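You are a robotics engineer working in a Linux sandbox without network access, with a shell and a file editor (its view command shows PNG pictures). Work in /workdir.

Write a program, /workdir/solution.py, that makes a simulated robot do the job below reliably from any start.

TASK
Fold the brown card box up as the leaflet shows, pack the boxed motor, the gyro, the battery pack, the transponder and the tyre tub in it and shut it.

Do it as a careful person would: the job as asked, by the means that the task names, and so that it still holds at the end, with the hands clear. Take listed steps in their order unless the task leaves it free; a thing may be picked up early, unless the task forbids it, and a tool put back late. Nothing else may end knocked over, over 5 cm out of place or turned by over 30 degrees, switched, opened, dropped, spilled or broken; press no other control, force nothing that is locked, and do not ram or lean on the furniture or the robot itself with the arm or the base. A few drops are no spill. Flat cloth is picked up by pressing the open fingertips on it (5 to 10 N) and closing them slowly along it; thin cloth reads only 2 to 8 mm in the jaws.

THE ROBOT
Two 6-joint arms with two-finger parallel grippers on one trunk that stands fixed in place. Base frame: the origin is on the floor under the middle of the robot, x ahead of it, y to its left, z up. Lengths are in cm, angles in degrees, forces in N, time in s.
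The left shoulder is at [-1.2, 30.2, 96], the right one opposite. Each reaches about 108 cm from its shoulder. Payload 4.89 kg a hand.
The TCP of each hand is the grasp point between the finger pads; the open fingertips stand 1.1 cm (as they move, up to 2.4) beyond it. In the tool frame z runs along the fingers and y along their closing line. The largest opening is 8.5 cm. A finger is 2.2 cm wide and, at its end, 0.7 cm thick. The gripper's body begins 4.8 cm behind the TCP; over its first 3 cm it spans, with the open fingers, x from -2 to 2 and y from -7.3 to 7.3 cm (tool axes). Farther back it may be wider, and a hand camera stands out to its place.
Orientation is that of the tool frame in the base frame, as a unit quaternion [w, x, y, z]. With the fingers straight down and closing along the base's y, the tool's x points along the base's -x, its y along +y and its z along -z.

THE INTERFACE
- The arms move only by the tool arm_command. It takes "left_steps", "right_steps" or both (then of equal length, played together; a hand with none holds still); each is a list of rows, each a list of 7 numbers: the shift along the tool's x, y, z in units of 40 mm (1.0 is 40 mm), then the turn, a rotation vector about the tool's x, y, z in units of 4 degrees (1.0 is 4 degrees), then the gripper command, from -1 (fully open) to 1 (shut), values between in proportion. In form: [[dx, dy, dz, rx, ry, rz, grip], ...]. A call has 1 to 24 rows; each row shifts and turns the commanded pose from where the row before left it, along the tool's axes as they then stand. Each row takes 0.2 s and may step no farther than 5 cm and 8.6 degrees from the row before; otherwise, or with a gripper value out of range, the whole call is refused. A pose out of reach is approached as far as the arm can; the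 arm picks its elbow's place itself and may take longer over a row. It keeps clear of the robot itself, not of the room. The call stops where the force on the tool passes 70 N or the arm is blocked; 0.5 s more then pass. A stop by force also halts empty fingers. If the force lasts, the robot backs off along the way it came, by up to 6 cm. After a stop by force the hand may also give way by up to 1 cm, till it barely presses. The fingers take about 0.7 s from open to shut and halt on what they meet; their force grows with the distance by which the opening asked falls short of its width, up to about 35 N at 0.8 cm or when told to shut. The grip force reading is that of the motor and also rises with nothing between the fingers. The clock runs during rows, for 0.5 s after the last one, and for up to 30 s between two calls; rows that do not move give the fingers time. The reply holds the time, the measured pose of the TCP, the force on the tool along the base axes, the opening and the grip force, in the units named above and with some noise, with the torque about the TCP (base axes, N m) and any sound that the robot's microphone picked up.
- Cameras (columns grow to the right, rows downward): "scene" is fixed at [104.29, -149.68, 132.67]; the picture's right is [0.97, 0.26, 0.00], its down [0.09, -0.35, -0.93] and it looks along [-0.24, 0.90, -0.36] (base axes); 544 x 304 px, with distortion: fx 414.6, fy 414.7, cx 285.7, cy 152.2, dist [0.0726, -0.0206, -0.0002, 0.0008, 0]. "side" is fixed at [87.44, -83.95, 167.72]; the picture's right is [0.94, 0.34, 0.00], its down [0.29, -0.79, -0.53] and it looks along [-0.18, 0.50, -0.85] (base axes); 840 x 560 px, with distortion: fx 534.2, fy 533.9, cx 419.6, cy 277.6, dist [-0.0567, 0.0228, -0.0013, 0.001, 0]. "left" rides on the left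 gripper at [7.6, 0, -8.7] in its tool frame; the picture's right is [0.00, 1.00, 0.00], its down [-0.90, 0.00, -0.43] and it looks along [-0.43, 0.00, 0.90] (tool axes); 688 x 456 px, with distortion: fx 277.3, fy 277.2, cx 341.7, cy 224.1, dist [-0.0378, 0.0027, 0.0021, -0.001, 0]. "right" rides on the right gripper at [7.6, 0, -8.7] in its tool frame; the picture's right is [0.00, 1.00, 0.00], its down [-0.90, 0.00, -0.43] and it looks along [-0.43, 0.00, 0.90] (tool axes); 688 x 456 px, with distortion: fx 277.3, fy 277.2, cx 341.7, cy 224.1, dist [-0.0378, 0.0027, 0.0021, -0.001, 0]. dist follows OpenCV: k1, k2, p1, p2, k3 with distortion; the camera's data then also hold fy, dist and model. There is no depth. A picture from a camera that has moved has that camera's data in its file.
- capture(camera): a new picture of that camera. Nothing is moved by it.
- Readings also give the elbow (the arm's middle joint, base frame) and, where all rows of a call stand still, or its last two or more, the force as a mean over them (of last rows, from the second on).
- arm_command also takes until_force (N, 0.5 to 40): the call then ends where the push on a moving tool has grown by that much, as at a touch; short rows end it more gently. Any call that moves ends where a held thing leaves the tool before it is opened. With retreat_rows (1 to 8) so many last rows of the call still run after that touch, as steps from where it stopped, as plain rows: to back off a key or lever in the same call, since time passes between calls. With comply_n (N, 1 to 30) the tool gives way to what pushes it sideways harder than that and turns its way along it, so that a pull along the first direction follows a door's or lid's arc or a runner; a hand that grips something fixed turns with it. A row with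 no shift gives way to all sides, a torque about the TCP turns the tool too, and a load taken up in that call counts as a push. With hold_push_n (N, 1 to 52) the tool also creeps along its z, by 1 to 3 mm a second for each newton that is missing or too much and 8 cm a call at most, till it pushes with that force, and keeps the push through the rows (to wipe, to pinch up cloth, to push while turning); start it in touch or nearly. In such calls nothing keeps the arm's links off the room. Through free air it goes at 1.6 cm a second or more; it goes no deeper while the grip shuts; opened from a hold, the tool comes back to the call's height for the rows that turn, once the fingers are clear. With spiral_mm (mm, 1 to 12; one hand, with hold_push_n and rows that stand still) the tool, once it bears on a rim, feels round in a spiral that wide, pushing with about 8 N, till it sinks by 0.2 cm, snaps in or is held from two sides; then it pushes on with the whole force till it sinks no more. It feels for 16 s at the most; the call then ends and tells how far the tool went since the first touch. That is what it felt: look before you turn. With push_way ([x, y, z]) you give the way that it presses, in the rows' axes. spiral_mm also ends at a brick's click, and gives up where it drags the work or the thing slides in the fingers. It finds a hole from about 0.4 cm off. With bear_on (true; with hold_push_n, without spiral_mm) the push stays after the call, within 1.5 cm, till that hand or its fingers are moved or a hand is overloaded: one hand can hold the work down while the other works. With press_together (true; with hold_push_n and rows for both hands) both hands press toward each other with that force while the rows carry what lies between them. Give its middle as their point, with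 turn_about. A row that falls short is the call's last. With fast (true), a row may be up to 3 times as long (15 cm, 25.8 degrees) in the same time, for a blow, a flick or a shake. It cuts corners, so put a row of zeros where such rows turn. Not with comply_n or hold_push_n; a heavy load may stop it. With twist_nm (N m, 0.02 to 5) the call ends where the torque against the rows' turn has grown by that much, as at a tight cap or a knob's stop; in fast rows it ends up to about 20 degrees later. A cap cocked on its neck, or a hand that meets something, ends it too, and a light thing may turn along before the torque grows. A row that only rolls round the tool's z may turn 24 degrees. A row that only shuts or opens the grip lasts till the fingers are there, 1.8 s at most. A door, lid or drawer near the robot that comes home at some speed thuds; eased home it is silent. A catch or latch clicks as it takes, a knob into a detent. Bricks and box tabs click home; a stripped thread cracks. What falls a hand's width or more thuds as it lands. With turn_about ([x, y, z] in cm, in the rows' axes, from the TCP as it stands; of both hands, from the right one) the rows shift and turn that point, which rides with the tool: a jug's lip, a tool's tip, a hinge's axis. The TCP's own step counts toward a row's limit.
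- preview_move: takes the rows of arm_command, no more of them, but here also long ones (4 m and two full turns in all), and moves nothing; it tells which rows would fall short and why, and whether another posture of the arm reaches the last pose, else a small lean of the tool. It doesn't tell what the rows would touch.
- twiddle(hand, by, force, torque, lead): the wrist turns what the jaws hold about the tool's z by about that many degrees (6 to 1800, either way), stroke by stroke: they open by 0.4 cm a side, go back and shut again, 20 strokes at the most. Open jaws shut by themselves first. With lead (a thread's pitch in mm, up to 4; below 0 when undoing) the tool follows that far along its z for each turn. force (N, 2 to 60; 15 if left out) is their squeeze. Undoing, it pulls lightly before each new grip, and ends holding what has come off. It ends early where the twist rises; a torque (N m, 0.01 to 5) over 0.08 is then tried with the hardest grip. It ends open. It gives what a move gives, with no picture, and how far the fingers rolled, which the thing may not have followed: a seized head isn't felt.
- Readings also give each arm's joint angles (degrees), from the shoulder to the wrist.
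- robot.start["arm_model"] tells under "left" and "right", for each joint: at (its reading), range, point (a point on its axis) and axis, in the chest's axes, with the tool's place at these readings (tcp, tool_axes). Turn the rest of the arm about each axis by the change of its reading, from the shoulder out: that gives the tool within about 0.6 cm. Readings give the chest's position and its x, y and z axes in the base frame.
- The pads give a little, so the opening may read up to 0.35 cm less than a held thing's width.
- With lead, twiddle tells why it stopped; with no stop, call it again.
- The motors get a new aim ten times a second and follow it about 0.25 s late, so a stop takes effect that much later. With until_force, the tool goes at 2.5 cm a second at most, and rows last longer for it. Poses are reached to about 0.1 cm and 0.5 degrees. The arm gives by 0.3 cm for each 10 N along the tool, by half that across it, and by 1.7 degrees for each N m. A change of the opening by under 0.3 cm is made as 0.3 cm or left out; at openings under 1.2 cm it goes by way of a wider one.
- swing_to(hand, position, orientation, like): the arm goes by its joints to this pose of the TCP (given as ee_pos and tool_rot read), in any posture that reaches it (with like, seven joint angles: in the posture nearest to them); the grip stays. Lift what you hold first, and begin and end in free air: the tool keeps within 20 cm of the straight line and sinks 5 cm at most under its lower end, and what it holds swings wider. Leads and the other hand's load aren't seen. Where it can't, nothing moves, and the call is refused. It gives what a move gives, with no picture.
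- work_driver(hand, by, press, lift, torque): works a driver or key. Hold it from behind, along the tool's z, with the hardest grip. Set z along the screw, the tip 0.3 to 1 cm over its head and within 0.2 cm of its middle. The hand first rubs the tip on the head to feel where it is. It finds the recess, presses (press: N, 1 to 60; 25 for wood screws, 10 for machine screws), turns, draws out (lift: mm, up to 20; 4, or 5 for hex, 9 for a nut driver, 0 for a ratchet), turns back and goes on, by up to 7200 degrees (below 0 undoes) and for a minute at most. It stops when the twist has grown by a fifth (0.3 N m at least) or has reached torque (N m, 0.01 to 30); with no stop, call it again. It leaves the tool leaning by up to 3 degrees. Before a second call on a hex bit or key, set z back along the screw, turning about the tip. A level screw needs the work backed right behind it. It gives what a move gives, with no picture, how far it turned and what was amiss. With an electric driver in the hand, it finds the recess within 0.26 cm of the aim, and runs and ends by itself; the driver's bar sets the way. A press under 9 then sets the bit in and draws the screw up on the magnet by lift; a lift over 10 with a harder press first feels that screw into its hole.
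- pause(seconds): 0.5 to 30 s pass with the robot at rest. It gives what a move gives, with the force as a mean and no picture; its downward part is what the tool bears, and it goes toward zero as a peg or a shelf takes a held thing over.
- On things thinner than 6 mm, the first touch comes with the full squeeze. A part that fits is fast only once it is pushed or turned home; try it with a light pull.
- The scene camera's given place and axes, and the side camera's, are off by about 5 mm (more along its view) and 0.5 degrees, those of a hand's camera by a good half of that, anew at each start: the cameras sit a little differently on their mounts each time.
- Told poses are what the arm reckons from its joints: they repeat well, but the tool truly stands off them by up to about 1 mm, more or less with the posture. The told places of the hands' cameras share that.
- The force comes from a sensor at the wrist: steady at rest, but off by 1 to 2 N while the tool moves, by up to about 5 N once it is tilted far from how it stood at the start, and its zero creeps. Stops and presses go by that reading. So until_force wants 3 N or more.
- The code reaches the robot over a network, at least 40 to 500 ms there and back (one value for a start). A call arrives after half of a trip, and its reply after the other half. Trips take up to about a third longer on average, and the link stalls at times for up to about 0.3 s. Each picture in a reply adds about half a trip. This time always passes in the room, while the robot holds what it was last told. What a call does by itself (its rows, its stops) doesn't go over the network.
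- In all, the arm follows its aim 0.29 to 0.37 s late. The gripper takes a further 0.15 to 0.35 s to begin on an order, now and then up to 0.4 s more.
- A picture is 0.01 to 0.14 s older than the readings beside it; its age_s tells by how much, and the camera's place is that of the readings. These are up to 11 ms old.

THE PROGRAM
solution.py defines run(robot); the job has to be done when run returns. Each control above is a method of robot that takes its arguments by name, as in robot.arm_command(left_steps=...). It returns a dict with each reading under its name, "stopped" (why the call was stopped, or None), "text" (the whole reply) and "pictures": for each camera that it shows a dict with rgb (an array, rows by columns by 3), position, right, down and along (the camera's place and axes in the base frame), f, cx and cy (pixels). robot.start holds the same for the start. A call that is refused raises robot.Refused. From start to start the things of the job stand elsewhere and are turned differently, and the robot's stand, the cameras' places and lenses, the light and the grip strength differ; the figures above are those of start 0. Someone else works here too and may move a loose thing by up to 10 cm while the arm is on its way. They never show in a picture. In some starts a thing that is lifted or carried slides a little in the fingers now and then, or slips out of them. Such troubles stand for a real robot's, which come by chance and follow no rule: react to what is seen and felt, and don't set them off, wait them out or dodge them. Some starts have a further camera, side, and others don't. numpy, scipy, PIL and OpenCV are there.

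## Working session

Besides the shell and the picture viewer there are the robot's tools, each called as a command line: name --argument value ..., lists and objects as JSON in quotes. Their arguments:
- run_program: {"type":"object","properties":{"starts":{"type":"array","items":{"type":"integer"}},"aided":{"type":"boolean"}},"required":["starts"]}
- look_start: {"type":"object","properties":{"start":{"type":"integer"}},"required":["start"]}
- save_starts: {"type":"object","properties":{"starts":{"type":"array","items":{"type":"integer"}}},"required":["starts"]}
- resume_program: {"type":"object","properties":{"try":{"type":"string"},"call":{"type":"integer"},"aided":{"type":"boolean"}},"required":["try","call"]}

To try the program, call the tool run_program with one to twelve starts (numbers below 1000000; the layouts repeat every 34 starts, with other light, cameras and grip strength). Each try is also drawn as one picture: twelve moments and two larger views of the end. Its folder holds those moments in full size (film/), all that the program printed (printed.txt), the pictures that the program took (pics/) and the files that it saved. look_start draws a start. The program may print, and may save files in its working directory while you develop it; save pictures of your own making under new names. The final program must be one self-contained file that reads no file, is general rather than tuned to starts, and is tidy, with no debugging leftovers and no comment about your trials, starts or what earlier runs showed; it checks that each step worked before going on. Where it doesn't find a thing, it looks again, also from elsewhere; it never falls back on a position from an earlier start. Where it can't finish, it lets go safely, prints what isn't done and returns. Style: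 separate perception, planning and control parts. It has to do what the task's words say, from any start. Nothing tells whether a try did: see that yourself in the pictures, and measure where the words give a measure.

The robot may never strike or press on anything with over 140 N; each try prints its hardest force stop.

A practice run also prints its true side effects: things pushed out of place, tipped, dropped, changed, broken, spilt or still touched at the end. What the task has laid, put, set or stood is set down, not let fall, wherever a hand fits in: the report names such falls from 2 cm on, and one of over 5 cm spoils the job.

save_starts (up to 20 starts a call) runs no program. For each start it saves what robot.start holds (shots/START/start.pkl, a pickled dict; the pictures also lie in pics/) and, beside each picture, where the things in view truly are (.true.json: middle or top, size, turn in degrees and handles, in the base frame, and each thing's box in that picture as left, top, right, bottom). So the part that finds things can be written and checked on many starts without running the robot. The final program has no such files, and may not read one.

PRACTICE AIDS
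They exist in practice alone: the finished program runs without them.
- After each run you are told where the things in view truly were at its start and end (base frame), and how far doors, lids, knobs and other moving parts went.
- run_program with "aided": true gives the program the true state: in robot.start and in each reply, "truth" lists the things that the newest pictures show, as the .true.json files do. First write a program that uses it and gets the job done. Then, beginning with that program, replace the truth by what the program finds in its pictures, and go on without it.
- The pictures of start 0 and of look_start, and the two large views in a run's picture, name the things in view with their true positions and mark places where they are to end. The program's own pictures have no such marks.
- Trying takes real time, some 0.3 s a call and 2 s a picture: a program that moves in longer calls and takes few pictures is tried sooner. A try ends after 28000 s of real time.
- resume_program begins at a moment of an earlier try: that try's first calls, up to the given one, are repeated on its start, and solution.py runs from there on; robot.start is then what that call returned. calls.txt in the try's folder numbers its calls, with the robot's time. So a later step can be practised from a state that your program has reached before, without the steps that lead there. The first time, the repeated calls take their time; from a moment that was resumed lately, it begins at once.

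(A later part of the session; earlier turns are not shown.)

```bash
cd /workdir; cat src/h_job.py; cat dev/w.py dev/lg.sh dev/rs.sh dev/mk.sh
```

```text
# ======================================================================================
# The job
# ======================================================================================

TRIES = 5
WIDE_VIEWS = [(25, 22), (72, 22)]
CLOSE_VIEWS = [(86, 32), (14, 32), (86, 12), (14, 12), (50, 14)]


class Job:
    """Keeps what is known of the box and the parts, and takes the steps one by one."""

    def __init__(self, robot):
        self.arms = Arms(robot)
        self.first_pictures = [Picture(camera, shot) for camera, shot in robot.start["pictures"].items() if camera != "side"]
        self.hands = Hands(self.arms, find_room(self.first_pictures))
        self.mounts, self.box, self.loose = {}, None, {}
        self.steps = [*FOLDING, *CLOSING]

    @property
    def room(self):
        return self.hands.room

    def about(self, without=None):
        """The blocks that the box and the parts take up."""
        loose = [part.block(place) for part, place in self.loose.items() if part != without]
        return loose + (self.box.blocks() + self.box.load_blocks() if self.box else [])

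    def unpacked(self):
        return [part for part in PARTS if not self.box or part not in self.box.load]

    def book(self, part, place):
        """Notes that the part is at this place: packed if it lies well inside the folded box, or else loose."""
        inside = np.linalg.inv(self.box.place) @ place
        self.box.load.pop(part, None)
        self.loose.pop(part, None)
        if self.box.is_locked and stowage_room(part, inside) > 0:
            self.box.load[part] = shifted(inside, (CARD - inside[2, 3]) * Z)
        else:
            self.loose[part] = place

    def left_undone(self):
        return ([step.title for step in self.steps if step in FOLDING] + [f"pack the {part.name}" for part in self.unpacked()]
                + [step.title for step in self.steps if step in CLOSING])

    def do_all(self):
        self.persist(self.settle_in)
        while self.steps[0] in FOLDING:
            self.persist(self.fold)
        self.persist(lambda: self.make_room(self.steps))
        for _ in range(4 * len(PARTS)):
            self.persist(self.pack_next)
        if self.unpacked():
            raise Trouble("the parts do not go into the box")
        while self.steps:
            self.persist(self.fold)

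    def persist(self, action):
        """Does the action; after a mishap, draws back, looks the table over and tries again."""
        for attempt in range(TRIES):
            try:
                if attempt or self.box is None:
                    self.survey()
                return action()
            except (Trouble, ValueError) as trouble:
                print(f"Mishap: {trouble}.")
                self.hands.withdraw()
        raise Trouble(f"no success in {TRIES} tries")

    # ---- looking -----------------------------------------------------------------------

    def look(self, camera):
        return Picture(camera, self.arms.look(camera), self.mounts.get(camera, np.eye(4)))

    def view(self, target, distance, **options):
        """A list with a picture of the target from about this distance; empty if no camera gets there."""
        blocks = self.about() + [block(self.room.table, (0, 0, 0), (Room.LENGTH, Room.DEPTH, 3))]
        hand = self.hands.go_to_view(target, distance, blocks, **options)
        return [self.look(hand)] if hand else []

    def view_box(self, distance=40.0, **options):
        dots = self.box.dots()
        return self.view((dots.min(0) + dots.max(0)) / 2, distance, **options)

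    def survey(self):
        """Looks the table over for the leaflet, the box and the loose parts, and looks closer while one is missing."""
        table = self.room.table
        pictures = [picture for spot in WIDE_VIEWS for picture in self.view(carry(table, (*spot, 0)), 52, wide=table[:3, 0])]
        if self.box is None:
            self.hands.room = find_room(self.first_pictures + pictures)
        elif pictures:
            self.room.leaflet = find_leaflet(pictures, table)
        box, sought = None, list(PARTS) if self.unpacked() else []
        for spot in [*CLOSE_VIEWS, None]:
            box = box or find_box(pictures, self.room, self.box)
            if box and self.box is None:
                box, _ = calibrate([picture for picture in self.first_pictures if picture.camera in HANDS] + pictures,
                                   self.room, box, self.mounts)
            if box:
                self.box = box
                for part, place in find_parts(pictures, self.room, sought).items():
                    self.book(part, place)
                    sought.remove(part)
            missing = [part.name for part in self.unpacked() if part in sought] if box else ["box"]
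            if not missing:
                return
            if spot:
                pictures += self.view(carry(table, (*spot, 0)), 36)
        raise Trouble("cannot find the " + " and the ".join(missing))

    def locate(self, part, hand, near):
        """The part's place as this hand sees it, or else as it is seen from elsewhere; or None."""
        level = near[2, 3] - self.room.top
        seen = find_part(self.look(hand), self.room, part, level)
        for picture in [] if seen else self.view(near[:3, 3], 26.0, unlike=[self.arms.place(hand)]):
            seen = find_part(picture, self.room, part, level)
        return part.matched(seen[0], near) if seen else None

    def check_place(self, hand):
        if has_moved(self.look(hand), self.room, self.box):
            raise Trouble("the box is not where it was")

    def check_fold(self, step):
        """Sees where the box stands now, and that the panel rests where it should; with a second look if in doubt."""
        self.box, pictures = self.box.folded(step.result), []
        middle = (self.box.dots().mean(0) + carry(self.box.motions()[step.panel], PANELS[step.panel].dots).mean(0)) / 2
        for distance in (35.0, 30.0):
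            earlier = [self.arms.place(picture.camera) for picture in pictures]
            pictures += self.view(middle, distance, wide=self.box.place[:3, 1], unlike=earlier)
            folds = fold_state(pictures, self.room, self.box, step.panel, step.outcomes)
            box = track_box(pictures, self.room, self.box.folded(folds)) or find_box(pictures, self.room, self.box)
            if box:
                self.box = self.box.at(box.place)
                folds = fold_state(pictures, self.room, self.box, step.panel, step.outcomes)
                if step.is_done(folds):
                    self.box = self.box.folded(folds)
                    return
        self.box = self.box.folded(folds)
        raise Trouble(f"the {step.panel} stands at {folds[step.panel]:.0f} degrees" if box else "the box is not in sight")

    # ---- making room -------------------------------------------------------------------

    def settle_in(self):
        """Brings the blank to where it can be folded, and has each camera see it from two sides to learn its error."""
        self.make_room(self.steps)
        pictures = []
        for hand in HANDS:
            pictures += self.view_box(38.0, hands=[hand])
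            pictures += self.view_box(27.0, hands=[hand], unlike=[self.arms.place(hand)])
        self.box, seen = calibrate(pictures, self.room, self.box, self.mounts)
        if not seen:
            raise Trouble("the box is not where it was")

    def make_room(self, steps):
        """Slides the box to where the steps can be done, or as many as possible, and takes the parts out of the way."""
        plans = (plan_place(self.room, self.box, steps[:count]) for count in sorted({len(steps), max(1, len(steps) - 1), 1})[::-1])
        goal, taken = next(filter(None, plans), (None, None))
        if goal is None:
            raise Trouble(f"no place on the table leaves room to {steps[0].title}")
        for _ in range(6):
            if max(np.divide(gap(self.box.place, goal), (1.0, 2.5))) < 1:
                break
            route = plan_route(self.room, self.box, goal)
            slide = plan_slide(self.room, self.box, route)
            if slide is None:
                raise Trouble("no hand can slide the box")
            self.clear_away(joined(taken, slide.balls), card_balls(self.box, route))
            self.slide(slide)
        self.clear_away(taken, card_balls(self.box, [self.box.place]))

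    def in_the_way(self, part, taken):
        return room_around(self.loose[part][:3, 3], taken)[0] < 0.3

    def clear_away(self, work, card):
        """Parks the parts that lie where the hands will work, or that the card would come up to."""
        for part, place in list(self.loose.items()):
            now, nearest = (room_around(place[:3, 3], (card[0][:count], card[1]))[0] for count in (1, None))
            if self.in_the_way(part, work) or nearest < min(now - 0.7, 1.0):
                goals = self.parking_places(part, place[:3, 3], joined(work, card))
                if not self.move_part(plan_transfers(self.room, part, place, goals, self.about(part), rough=True)):
                    raise Trouble(f"the {part.name} cannot be taken out of the way")

    def parking_places(self, part, near, taken):
        return parking_places(self.room, self.loose[part], near, taken, [place for each, place in self.loose.items() if each != part])

    def slide(self, slide):
        hand, (_, *path, above) = slide.hand, slide.path
        self.hands.bring(hand, slide.path, self.about())
        self.check_place(hand)
        if self.box.is_locked:
            self.arms.follow(hand, path[:1], step=1.5)
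            self.arms.grip(hand, 0.0)
            self.arms.follow(hand, [point.opened(0.0) for point in path], step=1.0, angle=3, wait=2)
            self.arms.grip(hand, above.width)
        else:
            self.hands.bear_down(hand, path[0], SLIDE_FORCE)
            depth = (self.arms.aim[hand].place - path[0].place)[2, 3]
            self.arms.follow(hand, [point.shifted(depth * Z) for point in path], step=1.5, angle=6, wait=2)
        self.arms.follow(hand, [above], step=2.5)
        self.box = self.box.at(shifted(self.box.place, (path[-1].place - path[0].place)[:3, 3]))
        box = find_box(self.view_box(), self.room, self.box)
        if box is None:
            raise Trouble("the box is not seen after it was slid")
        self.box = box

    # ---- folding -----------------------------------------------------------------------

    def take_up(self, step):
        """Holds the card down, and brings the other hand to the start of the step's path."""
        team = plan_step(self.room, self.box, step)
        if team is None or any(self.in_the_way(part, team.balls) for part in self.loose):
            self.make_room(self.steps)
            team = plan_step(self.room, self.box, step)
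        if team is None:
            raise Trouble(f"the hands have no room to {step.title}")
        holder, hold = other(team.hand), team.hold.moved(self.box.place)
        opening = placed(step.path[:2], self.box.place, team.rolled)
        self.hands.bring(holder, [hold.shifted(HOLD_APPROACH * Z), hold], self.about())
        self.check_place(holder)
        self.hands.take_hold(holder, hold)
        if not self.hands.try_travel(team.hand, opening[0], self.about()):
            raise Trouble(f"the {team.hand} arm has no free way")
        self.check_place(team.hand)
        self.arms.follow(team.hand, opening, step=2.5, wait=2)
        self.arms.settle(team.hand)
        return team

    def fold(self):
        step = self.steps[0]
        raised = self.box.folds.get(step.panel, 0)
        work = step.again if step.again and raised > 35 else step
        team, place, locked = self.take_up(work), self.box.place, not work.pinch
        try:
            if work.crease and raised < 12:
                place = self.hands.lift_edge(team.hand, work.crease, place, team.rolled, work.press)
            stroke = placed(work.stroke if work.crease else work.stroke[2:], place, team.rolled)
            self.arms.follow(team.hand, stroke, step=work.pace, angle=3, wait=2)
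            locked = locked or self.hands.pinch_home(team.hand, placed(work.pinch, place, team.rolled))
            if team.together:
                self.hands.work_together({hand: placed(path, place) for hand, path in team.together.items()})
        except Trouble as trouble:
            print(f"Mishap: {trouble}.")
            self.hands.withdraw()
        self.check_fold(step)
        if not locked:
            raise Trouble("the tabs did not lock")
        self.steps.pop(0)

    # ---- packing -----------------------------------------------------------------------

    def move_part(self, transfers):
        """Does the first of the transfers for which the hand has a free way; returns whether there was one."""
        hitches = Counter()
        for transfer in transfers:
            if hitches[transfer.hand] < 3 and self.hands.reach(transfer.hand, transfer.approach() + transfer.carriage(), self.about()):
                self.carry_out(transfer)
                return True
            hitches[transfer.hand] += 1
        return False

    def carry_out(self, transfer):
        part, hand = transfer.part, transfer.hand
        start = self.locate(part, hand, transfer.start)
        if start is None or max(np.divide(gap(start, transfer.start), (2.0, 20.0))) > 1:
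            raise Trouble(f"the {part.name} is not where it was")
        transfer.start = self.loose[part] = start
        self.hands.bring(hand, transfer.approach() + transfer.carriage(), self.about())
        self.hands.transfer(transfer)
        self.book(part, transfer.goal)
        if part in self.box.load:
            self.check_place(hand)
        end = self.locate(part, hand, transfer.goal)
        if end is not None:
            if gap(end, transfer.goal)[0] > 2.5:
                raise Trouble(f"the {part.name} is not where it was put")
            self.book(part, end)

    def packings(self, part, leeway):
        """Ways to put the part into the box, and then ways to bring it to where a hand can do that."""
        start, blocks = self.loose[part], self.about(part)
        slots = slot_places(self.room, self.box, part, leeway)
        yield from plan_transfers(self.room, part, start, slots, blocks)
        stops = self.parking_places(part, (start + self.box.place)[:3, 3] / 2, card_balls(self.box, [self.box.place]))
        yield from plan_fetchings(self.room, part, start, stops, slots, blocks)

    def pack_next(self):
        """Takes one more part toward the box: the nearest first, the round one last, and to a slot if one is free."""
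        parts = sorted(self.loose, key=lambda part: (part.is_round, gap(self.loose[part], self.box.place)[0]))
        if parts and not any(self.move_part(self.packings(part, leeway)) for part in parts for leeway in (0.8, np.inf)):
            raise Trouble(f"no hand can take the {parts[0].name}")


def run(robot):
    job = Job(robot)
    try:
        job.do_all()
        print("The box is folded, packed and shut.")
    except Trouble as trouble:
        print(f"Stopped: {trouble}. Not done: {'; '.join(job.left_undone())}.")
    finally:
        job.hands.withdraw()
import json as _json, time as _time, traceback as _tb
np.set_printoptions(precision=2, suppress=True, linewidth=200)
_L=open('log.txt','a'); _S={'calls':0,'truth':{},'job':None,'clock':0}
def log(*a): _L.write(f"[{_S['calls']} {_S['clock']:.0f}s] "+' '.join(map(str,a))+'\n'); _L.flush()
_print=print
def print(*a): _print(f"[{_S['calls']}]",*a); log('PRINT',*a)
def _angles(): return {t['name'].replace('brown card box ',''):round(t['now']) for t in _S.get('now',[]) if 'now' in t}
def _boxerr(box):
    b=_S['truth'].get('brown card box')
    if not b or box is None: return ''
    return f"boxerr {carry(np.linalg.inv(box.place),b['centre'])[:2]} {wrapped(b['yaw']-bearing(box.place[:3,0])):.1f}"
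def _rel(job,p):
    M=np.linalg.inv(job.room.table)@p; return f"({M[0,3]:.1f},{M[1,3]:.1f},{bearing(M[:3,0]):.0f})"
def _wrap(owner,name,before=None,after=None):
    f=getattr(owner,name) if not isinstance(owner,dict) else owner[name]
    def g(*a,**k):
        if before: log(name,before(*a,**k))
        t=_time.process_time()
        try: r=f(*a,**k)
        except Trouble as e: log(name,'TROUBLE',e); raise
        if after: log(name,'->',after(r,*a,**k),f'cpu{_time.process_time()-t:.0f}')
        return r
    if isinstance(owner,dict): owner[name]=g
    else: setattr(owner,name,g)
def _parterr(part,place):
    t=_S['truth'].get(part.name)
    return f"{part.name} err {np.array(t['centre'][:2])-place[:2,3]} {wrapped(t['yaw']-bearing(place[:3,0]),180):.0f}" if t else part.name
_G=globals()
_wrap(Job,'survey',None,lambda r,j,*a,**k:_boxerr(j.box)+' at '+_rel(j,j.box.place)+' '+'; '.join(_parterr(p,q) for p,q in j.loose.items()))
_wrap(Job,'check_place',None,lambda r,j,h,*a,**k:h+' '+_boxerr(j.box))
_wrap(Job,'check_fold',None,lambda r,j,*a,**k:_boxerr(j.box))
_wrap(Job,'slide',lambda j,s,*a:s.hand+' from '+_rel(j,j.box.place),lambda r,j,s,*a:_rel(j,j.box.place)+_boxerr(j.box))
_wrap(Job,'settle_in',None,lambda r,j:_boxerr(j.box))
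_wrap(Job,'take_up',lambda j,s:'======== '+s.title,lambda r,j,s:f"{r.hand} rolled {r.rolled} hold {r.hold.place[:3,3]} lean {np.degrees(np.arccos(min(1,-r.hold.place[2,2]))):.0f}")
_wrap(Job,'carry_out',lambda j,t,*a,**k:f"======== {t.part.name} {t.hand} lean {np.degrees(np.arccos(min(1,-t.grasp.place[2,2]))):.0f} h{t.height} {_rel(j,t.start)} > {_rel(j,t.goal)} {k}",lambda r,j,t,*a,**k:_parterr(t.part,t.goal))
_wrap(_G,'fold_state',None,lambda r,p,room,box,name,*a,**k:f"{ {k:round(v) for k,v in r.items()} } n{len(p)} truth { {k:v for k,v in _angles().items() if v} }")
_wrap(Hands,'pinch_home',None,lambda r,*a:r)
_wrap(_G,'plan_place',None,lambda r,room,box,steps,*a:f"{len(steps)} steps "+(_rel(_S['job'],r[0]) if r else 'none'))
_wrap(_G,'calibrate',None,lambda r,p,room,box,mo:f"n{len(p)} {r[1]} "+_boxerr(r[0])+str({c:(M[:3,3],turn_between(np.eye(4),M)) for c,M in mo.items()}))
_wrap(_G,'find_part',None,lambda r,pic,room,part,*a,**k:pic.camera+' '+(_parterr(part,r[0])+f' doubt {r[1]:.2f}' if r else part.name+' none'))
_wrap(Hands,'lift_edge',None,lambda r,s,h,c,place,*a:f"felt {(np.linalg.inv(place)@r)[:2,3]}")
_wrap(Arms,'press',None,lambda r,s,h,way,force,unl,*a,**k:f"{h} {r} want {force} got {-np.dot(s.force(h)-unl,way):.1f}")
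_wrap(Arms,'grip',None,lambda r,s,h,w,*a,**k:f"{h} {w:.1f} got {s.width(h)}")
_cf=Job.check_fold
def _cf2(s,step):
    try: _cf(s,step)
    finally:
        if step is SHUTTING:
            un=[]
            for k in range(3):
                for p in s.view(carry(s.box.place,(0,0,4)),30,unlike=un): un.append(s.arms.place(p.camera))
            log('extra views',_angles())
Job.check_fold=_cf2
_init=Job.__init__
def _ji(s,robot): _S['job']=s; _init(s,robot)
Job.__init__=_ji
_run=run
def _spy(robot):
    for nm in('arm_command','capture'):
        def f(_o=getattr(robot,nm),_n=nm,**k):
            r=_o(**k); _S['calls']+=1; _S['clock']=r.get('clock',_S['clock'])
            if _n=='capture':
                _S['now']=r.get('truth') or []
                for t in _S['now']: _S['truth'][t['name']]=t
                open('truth.jsonl','a').write(_json.dumps([_S['calls'],_S['now']])+'\n')
            else:
                fs={h:np.round(r[h+'_force'],0) for h in HANDS if k.get(h+'_steps')}
                if r['stopped']: log('STOP',r['stopped'][:150],fs)
                elif any(np.linalg.norm(v)>45 for v in fs.values()): log('FORCE',fs)
                for l in r['text'].split('\n'):
                    if not re.match(r'(left|right)[_ ](ee_pos|tool_rot|mean|force|torque|width|grasp|joint|elbow)|chest|clock|hardest|stops so|truth',l) and len(l)>3 and not r['stopped']: log('TXT',l[:150])
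            return r
        setattr(robot,nm,f)
def run(robot):
    _spy(robot)
    try: _run(robot)
    except Exception: log(_tb.format_exc()); raise
    log('END cpu',_time.process_time())
#!/bin/bash
# dev/lg.sh run [from] [to]
awk -v a=${2:-0} -v b=${3:-99999} '{n=substr($1,2)+0; if (substr($1,1,1)!="[" || (n>=a && n<=b)) print}' /workdir/runs/$1/log.txt | grep -v "find_part\|press -> .* True" | sed 's/ cpu[0-2]$//; s/stopped in //; s/the commanded pose.*{/{/; s/array//g; s/'"'"'//g' | cut -c1-${W:-230}
#!/bin/bash
cd /workdir/dev; python res.py "$@" && ./mk.sh dev/w.py dev/_res.py $EXTRA
#!/bin/bash
cd /workdir; python - "$@" <<'P'
import sys,glob
open('solution.py','w').write('\n\n'.join(open(f).read() for f in sorted(glob.glob('src/*.py'))+sys.argv[1:]))
P
```

```bash
cd /workdir; W=250 dev/lg.sh 060_start0 200 340; cat dev/ld.py dev/sh.py dev/tl.py
```

```text
[204 569s] check_place -> right boxerr [ 0.2  -0.16] 0.1
[206 573s] take_up -> right rolled False hold [0.   4.79 2.74] lean 32
[213 587s] lift_edge -> felt [-0.   -0.11]
[222 619s] fold_state -> {top: 86} n1 truth {left front ear: 94, left side: 85, inner wall: 2, left back ear: 91, right front ear: 93, front wall: 1, wall top: 83, right side: 82, right back ear: 94}
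[222 619s] fold_state -> {top: 82} n1 truth {left front ear: 94, left side: 85, inner wall: 2, left back ear: 91, right front ear: 93, front wall: 1, wall top: 83, right side: 82, right back ear: 94}
[222 619s] check_fold -> boxerr [-0.19 -0.4 ] 0.2
[222 619s] take_up ======== roll the front wall over the ears
[225 630s] check_place -> left boxerr [-0.19 -0.4 ] 0.2
[232 644s] check_place -> right boxerr [-0.19 -0.4 ] 0.2
[234 648s] take_up -> right rolled False hold [-5.    1.29  2.95] lean 32
[240 662s] lift_edge -> felt [-0.   -0.39]
[246 687s] TXT heard: click, click
[246 687s] grip -> right 3.6 got 3.65
[247 689s] pinch_home -> True
[252 700s] fold_state -> {front: 90, top: 83, inner: 96} n1 truth {wall top: 82, left side: 90, left front ear: 90, inner wall: 97, front wall: 90, left back ear: 91, right front ear: 90, right back ear: 94, right side: 90}
[252 700s] fold_state -> {front: 88, top: 81, inner: 0} n1 truth {wall top: 82, left side: 90, left front ear: 90, inner wall: 97, front wall: 90, left back ear: 91, right front ear: 90, right back ear: 94, right side: 90}
[256 712s] fold_state -> {front: 88, top: 81, inner: 0} n2 truth {right side: 90, right back ear: 94, right front ear: 90, wall top: 82, inner wall: 97, front wall: 90}
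[256 712s] fold_state -> {front: 88, top: 81, inner: 0} n2 truth {right side: 90, right back ear: 94, right front ear: 90, wall top: 82, inner wall: 97, front wall: 90}
[256 712s] check_fold TROUBLE the front stands at 88 degrees
[256 712s] PRINT Mishap: the front stands at 88 degrees.
[260 719s] survey -> boxerr [ 0.1  -0.06] 0.2 at (51.0,13.3,90) boxed motor err [0.3  0.33] 6; gyro err [0.12 0.11] 2; battery pack err [0.14 0.02] -7; transponder err [-0.21 -0.1 ] 6; tyre tub err [ 0.09 -0.21] 37
[260 719s] take_up ======== roll the front wall over the ears
[263 728s] check_place -> left boxerr [ 0.1  -0.06] 0.2
[271 746s] check_place -> right boxerr [ 0.1  -0.06] 0.2
[273 750s] take_up -> right rolled False hold [0.   5.22 2.52] lean 45
[278 771s] grip -> right 3.6 got 3.65
[279 773s] pinch_home -> True
[284 785s] fold_state -> {front: 90, top: 83, inner: 96} n1 truth {wall top: 90, left side: 90, left back ear: 91, left front ear: 90, inner wall: 89, front wall: 89, right back ear: 94, right front ear: 90, right side: 90}
[284 785s] fold_state -> {front: 90, top: 83, inner: 96} n1 truth {wall top: 90, left side: 90, left back ear: 91, left front ear: 90, inner wall: 89, front wall: 89, right back ear: 94, right front ear: 90, right side: 90}
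[284 785s] check_fold -> boxerr [-0.16 -0.36] 0.2
[284 785s] take_up ======== fold the left wing up
[286 790s] check_place TROUBLE the box is not where it was
[286 790s] take_up TROUBLE the box is not where it was
[286 790s] PRINT Mishap: the box is not where it was.
[293 803s] survey -> boxerr [-0.36 -0.48] -0.3 at (50.7,13.8,90) gyro err [-0.01  0.35] 1; battery pack err [0.01 0.28] -0; transponder err [-0.14  0.19] 3; tyre tub err [0.04 0.1 ] -19; boxed motor err [-0.02 -0.08] -0
[293 803s] take_up ======== fold the left wing up
[297 818s] check_place -> right boxerr [-0.36 -0.48] -0.3
[304 834s] check_place TROUBLE the box is not where it was
[304 834s] take_up TROUBLE the box is not where it was
[304 834s] PRINT Mishap: the box is not where it was.
[314 863s] survey -> boxerr [-0.37 -0.4 ] -0.5 at (50.8,13.8,91) boxed motor err [0.18 0.37] 0; gyro err [0.11 0.22] 0; battery pack err [-0.27 -0.51] -3; transponder err [-0.1   0.19] 4; tyre tub err [0.11 0.06] 36
[314 863s] take_up ======== fold the left wing up
[316 868s] check_place TROUBLE the box is not where it was
[316 868s] take_up TROUBLE the box is not where it was
[316 868s] PRINT Mishap: the box is not where it was.
[323 879s] survey -> boxerr [-0.37 -0.45] -0.5 at (50.7,13.8,91) gyro err [-0.01  0.35] 1; battery pack err [0.09 0.21] -1; transponder err [-0.16  0.19] 3; tyre tub err [0.06 0.1 ] 81; boxed motor err [-0.04 -0.05] -0
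[323 879s] take_up ======== fold the left wing up
[325 883s] check_place TROUBLE the box is not where it was
[325 883s] take_up TROUBLE the box is not where it was
[325 883s] PRINT Mishap: the box is not where it was.
[332 895s] survey -> boxerr [-0.38 -0.42] -0.4 at (50.7,13.8,91) gyro err [0.03 0.35] 1; battery pack err [0.14 0.2 ] -2; transponder err [-0.09  0.18] 4; tyre tub err [0.1  0.11] 41; boxed motor err [-0.   -0.03] -1
[332 895s] take_up ======== fold the left wing up
[334 899s] check_place TROUBLE the box is not where it was
[334 899s] take_up TROUBLE the box is not where it was
[334 899s] PRINT Mishap: the box is not where it was.
[335 901s] PRINT Stopped: no success in 5 tries. Not done: fold the left wing up; fold the right wing up; fold the flap up; pack the boxed motor; pack the gyro; pack the battery pack; pack the transponder; pack the tyre tub; raise the lid; shut the b
[335 901s] END cpu 73.783229983
import sys,types,pickle,time,glob,json,os
os.environ.setdefault('OMP_NUM_THREADS','1')
sys.path.insert(0,'/workdir/dev')
import numpy as np, cv2
from vis import truth,loadpic
m=types.ModuleType('sol'); sys.modules['sol']=m
exec(compile('\n\n'.join(open(f).read() for f in sorted(glob.glob('/workdir/src/*.py'))),'/workdir/tmp/all.py','exec'),m.__dict__)
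open('/workdir/tmp/all.py','w').write('\n\n'.join(open(f).read() for f in sorted(glob.glob('/workdir/src/*.py'))))
from sol import *
np.set_printoptions(precision=2,suppress=True,linewidth=200)
def startpics(s,side=False):
    d=pickle.load(open(f'/workdir/shots/{s}/start.pkl','rb'))
    return [Picture(c,p) for c,p in d['pictures'].items() if side or c!='side']
D={1:10,3:10,9:10,16:10,23:5,26:5}
def truetable(s): s%=34; return pose(74*Z,turn(Z,0 if s in(4,11,26,28) else -45))@pose([20,15+D.get(s,0),0])
def trueleaf(s):
    l=truth(s%34).get("card box leaflet")
    if not l: return truetable(s)@pose((50,34.8,0))
    R=turn(Z,l['yaw']); c=np.array([*l['centre'][:2],74.])
    return pose(c,R)@pose((0,-7.2,0))
def trueroom(s): return Room(truetable(s),trueleaf(s))
def runpics(run,first=1,last=9999):
    out=[]
    for f in sorted(glob.glob(f'/workdir/runs/{run}/pics/[0-9][0-9][0-9]*_*.png')):
        n,c=os.path.basename(f)[:-4].split('_')[:2]
        if first<=int(n)<=last: p=Picture(c,loadpic(f)); p.n=int(n); out.append(p)
    return out
def rel(A,B):
    M=np.linalg.inv(A)@B; return np.array([M[0,3],M[1,3],bearing(M[:3,0])])
def callpics(run):
    """pictures by call number"""
    calls=[int(l.split()[0]) for l in open(f'/workdir/runs/{run}/calls.txt') if 'capture' in l]
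    fs=[f for f in sorted(glob.glob(f'/workdir/runs/{run}/pics/[0-9][0-9][0-9]*_*.png'),key=lambda f:int(os.path.basename(f).split('_')[0])) if not os.path.basename(f).startswith('000')]
    return dict(zip(calls[-len(fs):],fs))
def pic(f,mounts={}):
    c=os.path.basename(f)[:-4].split('_')[1]; return Picture(c,loadpic(f),mounts.get(c,np.eye(4)))
def mount(t,r): return pose(t,Rotation.from_rotvec(r,degrees=True).as_matrix())
def overlay(p,box,marks=True,room=None,col=(0,255,0)):
    im=np.uint8(p.rgb[:,:,::-1]).copy(); M=box.motions()
    for n,pa in PANELS.items():
        for u in p.project(carry(M[n],pa.rim[0])):
            if np.isfinite(u).all(): cv2.circle(im,tuple(np.int32(u*16)),12,col,-1,cv2.LINE_AA,4)
    if marks:
        for u in m.outline_marks(p,p.cardness(room),box,5)[1]: cv2.circle(im,tuple(np.int32(u*16)),24,(0,0,255),-1,cv2.LINE_AA,4)
    return im
def sheet(ims,cols=3,s=.7,labels=None,out='/workdir/tmp/m.png'):
    ims=[cv2.resize(i,(int(688*s),int(456*s)),interpolation=cv2.INTER_AREA) for i in ims]
    for i,l in zip(ims,labels or []): cv2.putText(i,str(l),(5,18),0,.6,(255,0,255),2)
    while len(ims)%cols: ims.append(ims[0]*0)
    cv2.imwrite(out,np.vstack([np.hstack(ims[i:i+cols]) for i in range(0,len(ims),cols)]))
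def folds_after(n):
    f={}
    for s in FOLDING[:n]: f.update(s.result)
    return f
"""dev/sh.py run cam first last [cols] -> sheet of pictures by call"""
from ld import *
run=sys.argv[1]; C=callpics(run); a,b=int(sys.argv[3]),int(sys.argv[4])
fs=[(n,f) for n,f in C.items() if a<=n<=b and (sys.argv[2]=='all' or sys.argv[2] in f)]
cols=int(sys.argv[5]) if len(sys.argv)>5 else 4
sheet([cv2.imread(f) for n,f in fs],cols,min(1,2.3/cols),[n for n,f in fs])
from ld import *
NM={'left side':'left','right side':'right','front wall':'front','wall top':'top','inner wall':'inner','back wall':'back','left lid wing':'left wing','right lid wing':'right wing','lid flap':'flap','tuck flap':'flap'}
def truths(run):
    """call -> Box (accumulated truth)"""
    out={};folds={};place=None
    for l in open(f'/workdir/runs/{run}/truth.jsonl'):
        n,T=json.loads(l)
        for t in T:
            if t['name']=='brown card box': place=pose([*t['centre'][:2],74],turn(Z,t['yaw']))
            elif 'now' in t:
                k=t['name'].replace('brown card box ',''); folds[NM.get(k,k)]=t['now']
        out[n]=Box(place,dict(folds))
    return out
```

```bash
cd /workdir; W=250 dev/lg.sh 060_start3 0 30;  W=250 dev/lg.sh 060_start3 440 600
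```

```text
[5 15s] calibrate -> n4 True boxerr [0.14 0.01] 0.3{left: (([ 0.33, -0.05,  0.19]), ([ 0.04, -0.  , -0.05])), right: (([-0.12,  0.22, -0.09]), ([-0.19, -0.07,  0.02]))}
[5 15s] survey -> boxerr [0.14 0.01] 0.3 at (56.0,15.8,110) boxed motor err [-0.07  0.37] 0; gyro err [0.3  0.05] 2; battery pack err [0.13 0.24] 2; transponder err [-0.07  0.24] -1; tyre tub err [-0.12  0.09] -60 cpu3
[5 15s] plan_place -> 13 steps (50.0,7.5,100) cpu11
[5 15s] slide right from (56.0,15.8,110)
[8 36s] check_place TROUBLE the box is not where it was
[8 36s] slide TROUBLE the box is not where it was
[8 36s] settle_in TROUBLE the box is not where it was
[8 36s] PRINT Mishap: the box is not where it was.
[13 47s] survey -> boxerr [0.15 0.01] 0.3 at (56.0,15.8,110) boxed motor err [0.14 0.29] 2; gyro err [0.3  0.04] 3; battery pack err [0.1  0.27] 3; transponder err [-0.06  0.24] -1; tyre tub err [-0.08  0.11] 59
[13 47s] plan_place -> 13 steps (50.0,7.5,100) cpu11
[13 47s] slide right from (56.0,15.8,110)
[16 67s] check_place TROUBLE the box is not where it was
[16 67s] slide TROUBLE the box is not where it was
[16 67s] settle_in TROUBLE the box is not where it was
[16 67s] PRINT Mishap: the box is not where it was.
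[21 78s] survey -> boxerr [0.16 0.01] 0.3 at (56.0,15.8,110) boxed motor err [0.11 0.26] 3; gyro err [0.35 0.03] 1; battery pack err [0.13 0.27] 1; transponder err [-0.11  0.32] -0; tyre tub err [-0.11  0.12] 21
[21 78s] plan_place -> 13 steps (50.0,7.5,100) cpu10
[21 78s] slide right from (56.0,15.8,110)
[24 98s] check_place -> right boxerr [0.16 0.01] 0.3
[440 1307s] grip -> right 5.1 got 5.13
[442 1310s] carry_out -> gyro err [ 0.44 -0.07] 1
[443 1316s] carry_out ======== gyro right lean 0 h8.5 (69.1,17.2,140) > (51.7,12.3,-170) {}
[447 1326s] grip -> right 0.0 got 3.15
[450 1337s] STOP row 8 (right hand): the force on the tool changed by as much as was asked; {right: ([ 0., -0.,  0.])}
[451 1339s] grip -> right 4.2 got 4.17
[453 1342s] check_place -> right boxerr [ 0.12 -0.14] -0.4
[458 1356s] carry_out -> gyro err [-0.02 -0.  ] -0
[460 1365s] carry_out ======== tyre tub right lean 0 h8.5 (12.9,9.1,85) > (50.6,2.4,100) {}
[464 1375s] grip -> right 0.0 got 4.32
[468 1390s] STOP row 9 (right hand): the force on the tool changed by as much as was asked; {right: ([-0., -0., -0.])}
[469 1392s] grip -> right 5.3 got 5.28
[471 1395s] check_place -> right boxerr [ 0.12 -0.14] -0.4
[474 1401s] carry_out -> tyre tub err [ 0.06 -0.17] -15
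[474 1401s] take_up ======== raise the lid
[477 1412s] check_place -> right boxerr [ 0.12 -0.14] -0.4
[483 1428s] check_place -> left boxerr [ 0.12 -0.14] -0.4
[485 1432s] take_up -> left rolled False hold [ 0.   -8.53  7.71] lean 25
[494 1462s] fold_state -> {back: 12} n1 truth {right back ear: 92, right lid wing: 96, right side: 89, back wall: 12, wall top: 84, left back ear: 93, lid: -1, right front ear: 90, inner wall: 95}
[494 1462s] fold_state -> {back: 14} n1 truth {right back ear: 92, right lid wing: 96, right side: 89, back wall: 12, wall top: 84, left back ear: 93, lid: -1, right front ear: 90, inner wall: 95}
[494 1462s] check_fold -> boxerr [0.18 0.18] -0.5
[494 1462s] take_up ======== shut the box
[497 1473s] check_place -> right boxerr [0.18 0.18] -0.5
[504 1489s] check_place -> left boxerr [0.18 0.18] -0.5
[506 1494s] take_up -> left rolled False hold [ 0.   -8.53  7.71] lean 25
[510 1509s] STOP row 4 (right hand): the force on the tool passed its limit at 70 N (the readings are from after the stop); {left: ([-2., -1.,  1.]), right: ([ 0., -1.,  1.])}
[510 1509s] PRINT Mishap: row 4 (right hand): the force on the tool passed its limit at 70 N (the readings are from after the stop); the commanded pose is now the measured one.
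[515 1525s] fold_state -> {back: 90, lid: 92, flap: 88} n1 truth {lid flap: 54, right lid wing: 96, lid: 26, left lid wing: 96, right back ear: 92, wall top: 85, right side: 89, back wall: 46, right front ear: 90}
[518 1536s] fold_state -> {back: 59, lid: 10, flap: 55} n2 truth {left lid wing: 96, left side: 89, left back ear: 93, left front ear: 90, lid flap: 54, lid: 26, wall top: 85, inner wall: 94, back wall: 46}
[518 1536s] check_fold TROUBLE the box is not in sight
[524 1552s] extra views {left front ear: 90, left side: 89, wall top: 85, inner wall: 94, front wall: 90, left lid wing: 96, left back ear: 93, right front ear: 90, back wall: 46}
[524 1552s] PRINT Mishap: the box is not in sight.
[529 1564s] survey -> boxerr [ 0.1  -1.05] 1.3 at (49.3,7.7,98) 
[529 1564s] take_up ======== shut the box
[533 1579s] check_place TROUBLE the box is not where it was
[533 1579s] take_up TROUBLE the box is not where it was
[533 1579s] PRINT Mishap: the box is not where it was.
[539 1598s] survey -> boxerr [ 0.1  -0.44] 0.4 at (49.9,7.8,99) 
[539 1598s] take_up ======== shut the box
[543 1614s] check_place -> right boxerr [ 0.1  -0.44] 0.4
[550 1632s] check_place TROUBLE the box is not where it was
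[550 1632s] take_up TROUBLE the box is not where it was
[550 1632s] PRINT Mishap: the box is not where it was.
[559 1658s] survey -> boxerr [ 0.11 -0.54] 0.3 at (49.8,7.8,99) 
[559 1658s] take_up ======== shut the box
[563 1674s] check_place -> right boxerr [ 0.11 -0.54] 0.3
[569 1684s] check_place TROUBLE the box is not where it was
[569 1684s] take_up TROUBLE the box is not where it was
[569 1684s] PRINT Mishap: the box is not where it was.
[578 1711s] survey -> boxerr [ 0.07 -0.34] 0.2 at (49.9,7.8,99) 
[578 1711s] take_up ======== shut the box
[582 1726s] check_place -> right boxerr [ 0.07 -0.34] 0.2
[589 1738s] check_place TROUBLE the box is not where it was
[589 1738s] take_up TROUBLE the box is not where it was
[589 1738s] PRINT Mishap: the box is not where it was.
[592 1744s] PRINT Stopped: no success in 5 tries. Not done: shut the box.
[592 1744s] END cpu 84.662121268
```

```bash
cd /workdir; W=250 dev/lg.sh 060_start25 500 600;  W=250 dev/lg.sh 060_start15 185 230; cat dev/e7.py
```

```text
[505 1332s] check_place -> right boxerr [0.02 0.24] 0.4
[507 1336s] take_up -> right rolled False hold [ 0.   -8.53  7.71] lean 25
[514 1373s] FORCE {left: ([ 2., -1.,  0.]), right: ([-8., -1., 46.])}
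[519 1387s] fold_state -> {back: 89, lid: 70, flap: 55} n1 truth {lid: 77, right lid wing: 96, lid flap: 90, right back ear: 89, right side: 90, back wall: 86, wall top: 95, left lid wing: 96, right front ear: 90}
[519 1387s] fold_state -> {back: 89, lid: 70, flap: 55} n1 truth {lid: 77, right lid wing: 96, lid flap: 90, right back ear: 89, right side: 90, back wall: 86, wall top: 95, left lid wing: 96, right front ear: 90}
[522 1395s] fold_state -> {back: 89, lid: 70, flap: 55} n2 truth {left lid wing: 96, lid: 77, left side: 90, lid flap: 90, left back ear: 89, left front ear: 90, wall top: 95, back wall: 86, inner wall: 84}
[522 1395s] fold_state -> {back: 89, lid: 70, flap: 55} n2 truth {left lid wing: 96, lid: 77, left side: 90, lid flap: 90, left back ear: 89, left front ear: 90, wall top: 95, back wall: 86, inner wall: 84}
[522 1395s] check_fold TROUBLE the back stands at 89 degrees
[531 1417s] extra views {lid flap: 90, wall top: 95, front wall: 89, inner wall: 84, left front ear: 90, right front ear: 90, lid: 77, left lid wing: 96, right lid wing: 96}
[531 1417s] PRINT Mishap: the back stands at 89 degrees.
[535 1426s] survey -> boxerr [-0.12 -0.15] -0.7 at (29.9,6.0,-85) 
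[535 1426s] take_up ======== shut the box
[538 1434s] check_place -> left boxerr [-0.12 -0.15] -0.7
[546 1452s] check_place -> right boxerr [-0.02  0.19] -0.7
[548 1456s] take_up -> right rolled False hold [ 0.   -8.53  7.71] lean 25
[555 1492s] FORCE {left: ([ 2., -1.,  0.]), right: ([-8., -3., 50.])}
[560 1507s] fold_state -> {back: 29, lid: 70, flap: 55} n1 truth {lid flap: 57, right lid wing: 95, lid: 45, left lid wing: 96, right back ear: 89, right side: 90, wall top: 95, back wall: 50, right front ear: 90}
[562 1511s] fold_state -> {back: 90, lid: 92, flap: 88} n2 truth {lid flap: 57, left lid wing: 96, lid: 45, right lid wing: 95, left side: 90, left back ear: 89, left front ear: 90, wall top: 95, inner wall: 84}
[562 1511s] fold_state -> {back: 44, lid: 0, flap: 55} n2 truth {lid flap: 57, left lid wing: 96, lid: 45, right lid wing: 95, left side: 90, left back ear: 89, left front ear: 90, wall top: 95, inner wall: 84}
[562 1511s] check_fold TROUBLE the back stands at 44 degrees
[572 1539s] extra views {left lid wing: 96, lid flap: 57, lid: 45, left back ear: 89, left side: 90, back wall: 50, right lid wing: 95, right back ear: 89}
[572 1539s] PRINT Mishap: the back stands at 44 degrees.
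[588 1580s] survey TROUBLE cannot find the box
[588 1580s] PRINT Mishap: cannot find the box.
[189 545s] check_place -> right boxerr [-0.23  0.02] -0.1
[191 549s] take_up -> right rolled True hold [-5.65  1.12  2.95] lean 32
[198 575s] TXT left hand out of reach, approached as far as the arm can: row 1 (row 1: the arm would meet the other arm; short by 3.5 cm and 3.0 degrees)
[198 575s] check_fold TROUBLE a pose was out of reach
[198 575s] PRINT Mishap: a pose was out of reach.
[199 576s] TXT left hand out of reach, approached as far as the arm can: row 1 (row 1: the arm would meet the other arm; short by 1.0 cm and 0.0 degrees)
[206 596s] survey -> boxerr [-0.12  0.04] -0.0 at (45.4,13.8,92) boxed motor err [-0.55 -0.07] -1; gyro err [-0.37  0.01] 1; battery pack err [-0.32 -0.29] -4; transponder err [-0.08  0.18] 1; tyre tub err [ 0.16 -0.11] -14
[206 596s] take_up ======== turn the right back ear in
[209 606s] check_place -> left boxerr [-0.12  0.04] -0.0
[216 620s] check_place -> right boxerr [-0.06 -0.04] -0.0
[218 624s] take_up -> right rolled True hold [-5.65  1.12  2.95] lean 32
[225 651s] TXT left hand out of reach, approached as far as the arm can: row 1 (row 1: the arm would meet the other arm; short by 2.1 cm and 2.0 degrees)
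[225 651s] check_fold TROUBLE a pose was out of reach
[225 651s] PRINT Mishap: a pose was out of reach.
[226 652s] TXT left hand out of reach, approached as far as the arm can: row 1 (row 1: the arm would meet the other arm; short by 1.0 cm and 0.0 degrees)
def closing(hands,box):
    arms=hands.arms; L=25
    p=FRONT_CREASE.shut_fingers((.1,5.5),L)
    cand=([q.moved(box.place) for q in(p,p.rolled())],np.array([0,1.])); path=lower_lid_stroke()
    A,_,ra=hands.prepare(box,[path],cand,[],box.blocks()); B=other(A); st(arms,box,B,'hold')
    rb=gap(p.moved(box.place).place,hands.hold[1].place)[1]>90; PA,PB=placer(box,ra),placer(box,rb)
    staged(arms,box,A,PA(path),(10,16),LW,step=.8,angle=4)
    arms.follow(B,PB([p.shifted(.6*Z)]),step=.5); hands.hold=None
    arms.follow(B,PB([p.shifted(1*Z-5*Y),on_flap(66,42,3.3,L,off=.7).shifted(-3*Y)]),step=1.5); sn(arms,box,*LW)
    staged(arms,box,A,PA([astride_lid(l) for l in(60,67)]),(2,),LW,step=.5,angle=3)
    tuck=[on_flap(66,42,3.3,L,off=.7)]+[on_flap(66,f,r,L) for f,r in zip((52,64,74,84,94,103),np.linspace(3.3,2.8,6))]
    print('clear',ball_clearance(sweep_of(hands.room,B,PB(tuck)).balls,arms.balls(A)).min())
    staged(arms,box,B,PB(tuck),(4,7),LW,step=.4); st(arms,box,A)
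    for part in (np.linspace(0,.5,6),np.r_[np.linspace(.6,1,5),1,1]):
        arms.follow_both({A:PA([astride_lid(67+12*s) for s in part]),B:PB([on_flap(66+11*s,103-3*s,2.8-.7*s,L) for s in part])})
        st(arms,box,B); sn(arms,box,*LW)
    b=on_flap(77,100,2.1,L); part=np.r_[np.linspace(.1,1,10),1,1]
    arms.follow_both({A:PA([astride_lid(79+6*s) for s in part]),B:PB([b.shifted(-2*s*s*Y) for s in part])}); sn(arms,box,*LW)
    arms.follow(B,[arms.aim[B].shifted(box.place[:3,:3]@(-3*Y+3*Z))],step=1.5)
    staged(arms,box,A,PA([astride_lid(l) for l in(88,94)]+[astride_lid(92).shifted(z*Z+.6*Y) for z in(.6,6)]),(2,4),LW,step=.4,angle=2)
    arms.robot.pause(seconds=30); sn(arms,box,*LW)
def run(robot):
    spy(robot)
    arms=Arms(robot); room=room45(); hands=Hands(arms,room); note(arms)
    box=true_box(arms,{**BUILT,'flap':52,'left wing':92,'right wing':92,'back':38,'lid':8})
    closing(hands,box)
```

```bash
cd /workdir/dev; python sh.py 060_start25 all 515 550 3; cp ../tmp/m.png ../tmp/m1.png;  python sh.py 060_start3 all 494 526 3; cp ../tmp/m.png ../tmp/m2.png; ls ../runs/060_start3 ../runs/060_start3/film; sed -n 495,515p ../runs/060_start3/calls.txt | cut -c1-300
```

```text
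../runs/060_start3:
calls.txt
film
film.png
log.txt
pics
printed.txt
solution.py
truth.jsonl

../runs/060_start3/film:
00_0s.png
01_66s.png
02_129s.png
03_185s.png
04_262s.png
05_425s.png
06_588s.png
07_907s.png
08_1066s.png
09_1247s.png
10_1540s.png
11_1745s.png
495 1469.5 s arm_command
496 1472.9 s arm_command
497 1473.2 s capture
498 1475.8 s arm_command
499 1477.4 s arm_command
500 1479.8 s arm_command
501 1482.2 s arm_command
502 1484.0 s arm_command
503 1489.3 s arm_command
504 1489.6 s capture
505 1492.3 s arm_command
506 1493.8 s arm_command
507 1499.6 s arm_command
508 1505.4 s arm_command
509 1507.2 s arm_command
510 1508.8 s arm_command
511 1511.3 s arm_command
512 1513.9 s arm_command
513 1519.0 s arm_command
514 1524.6 s arm_command
515 1524.9 s capture
```

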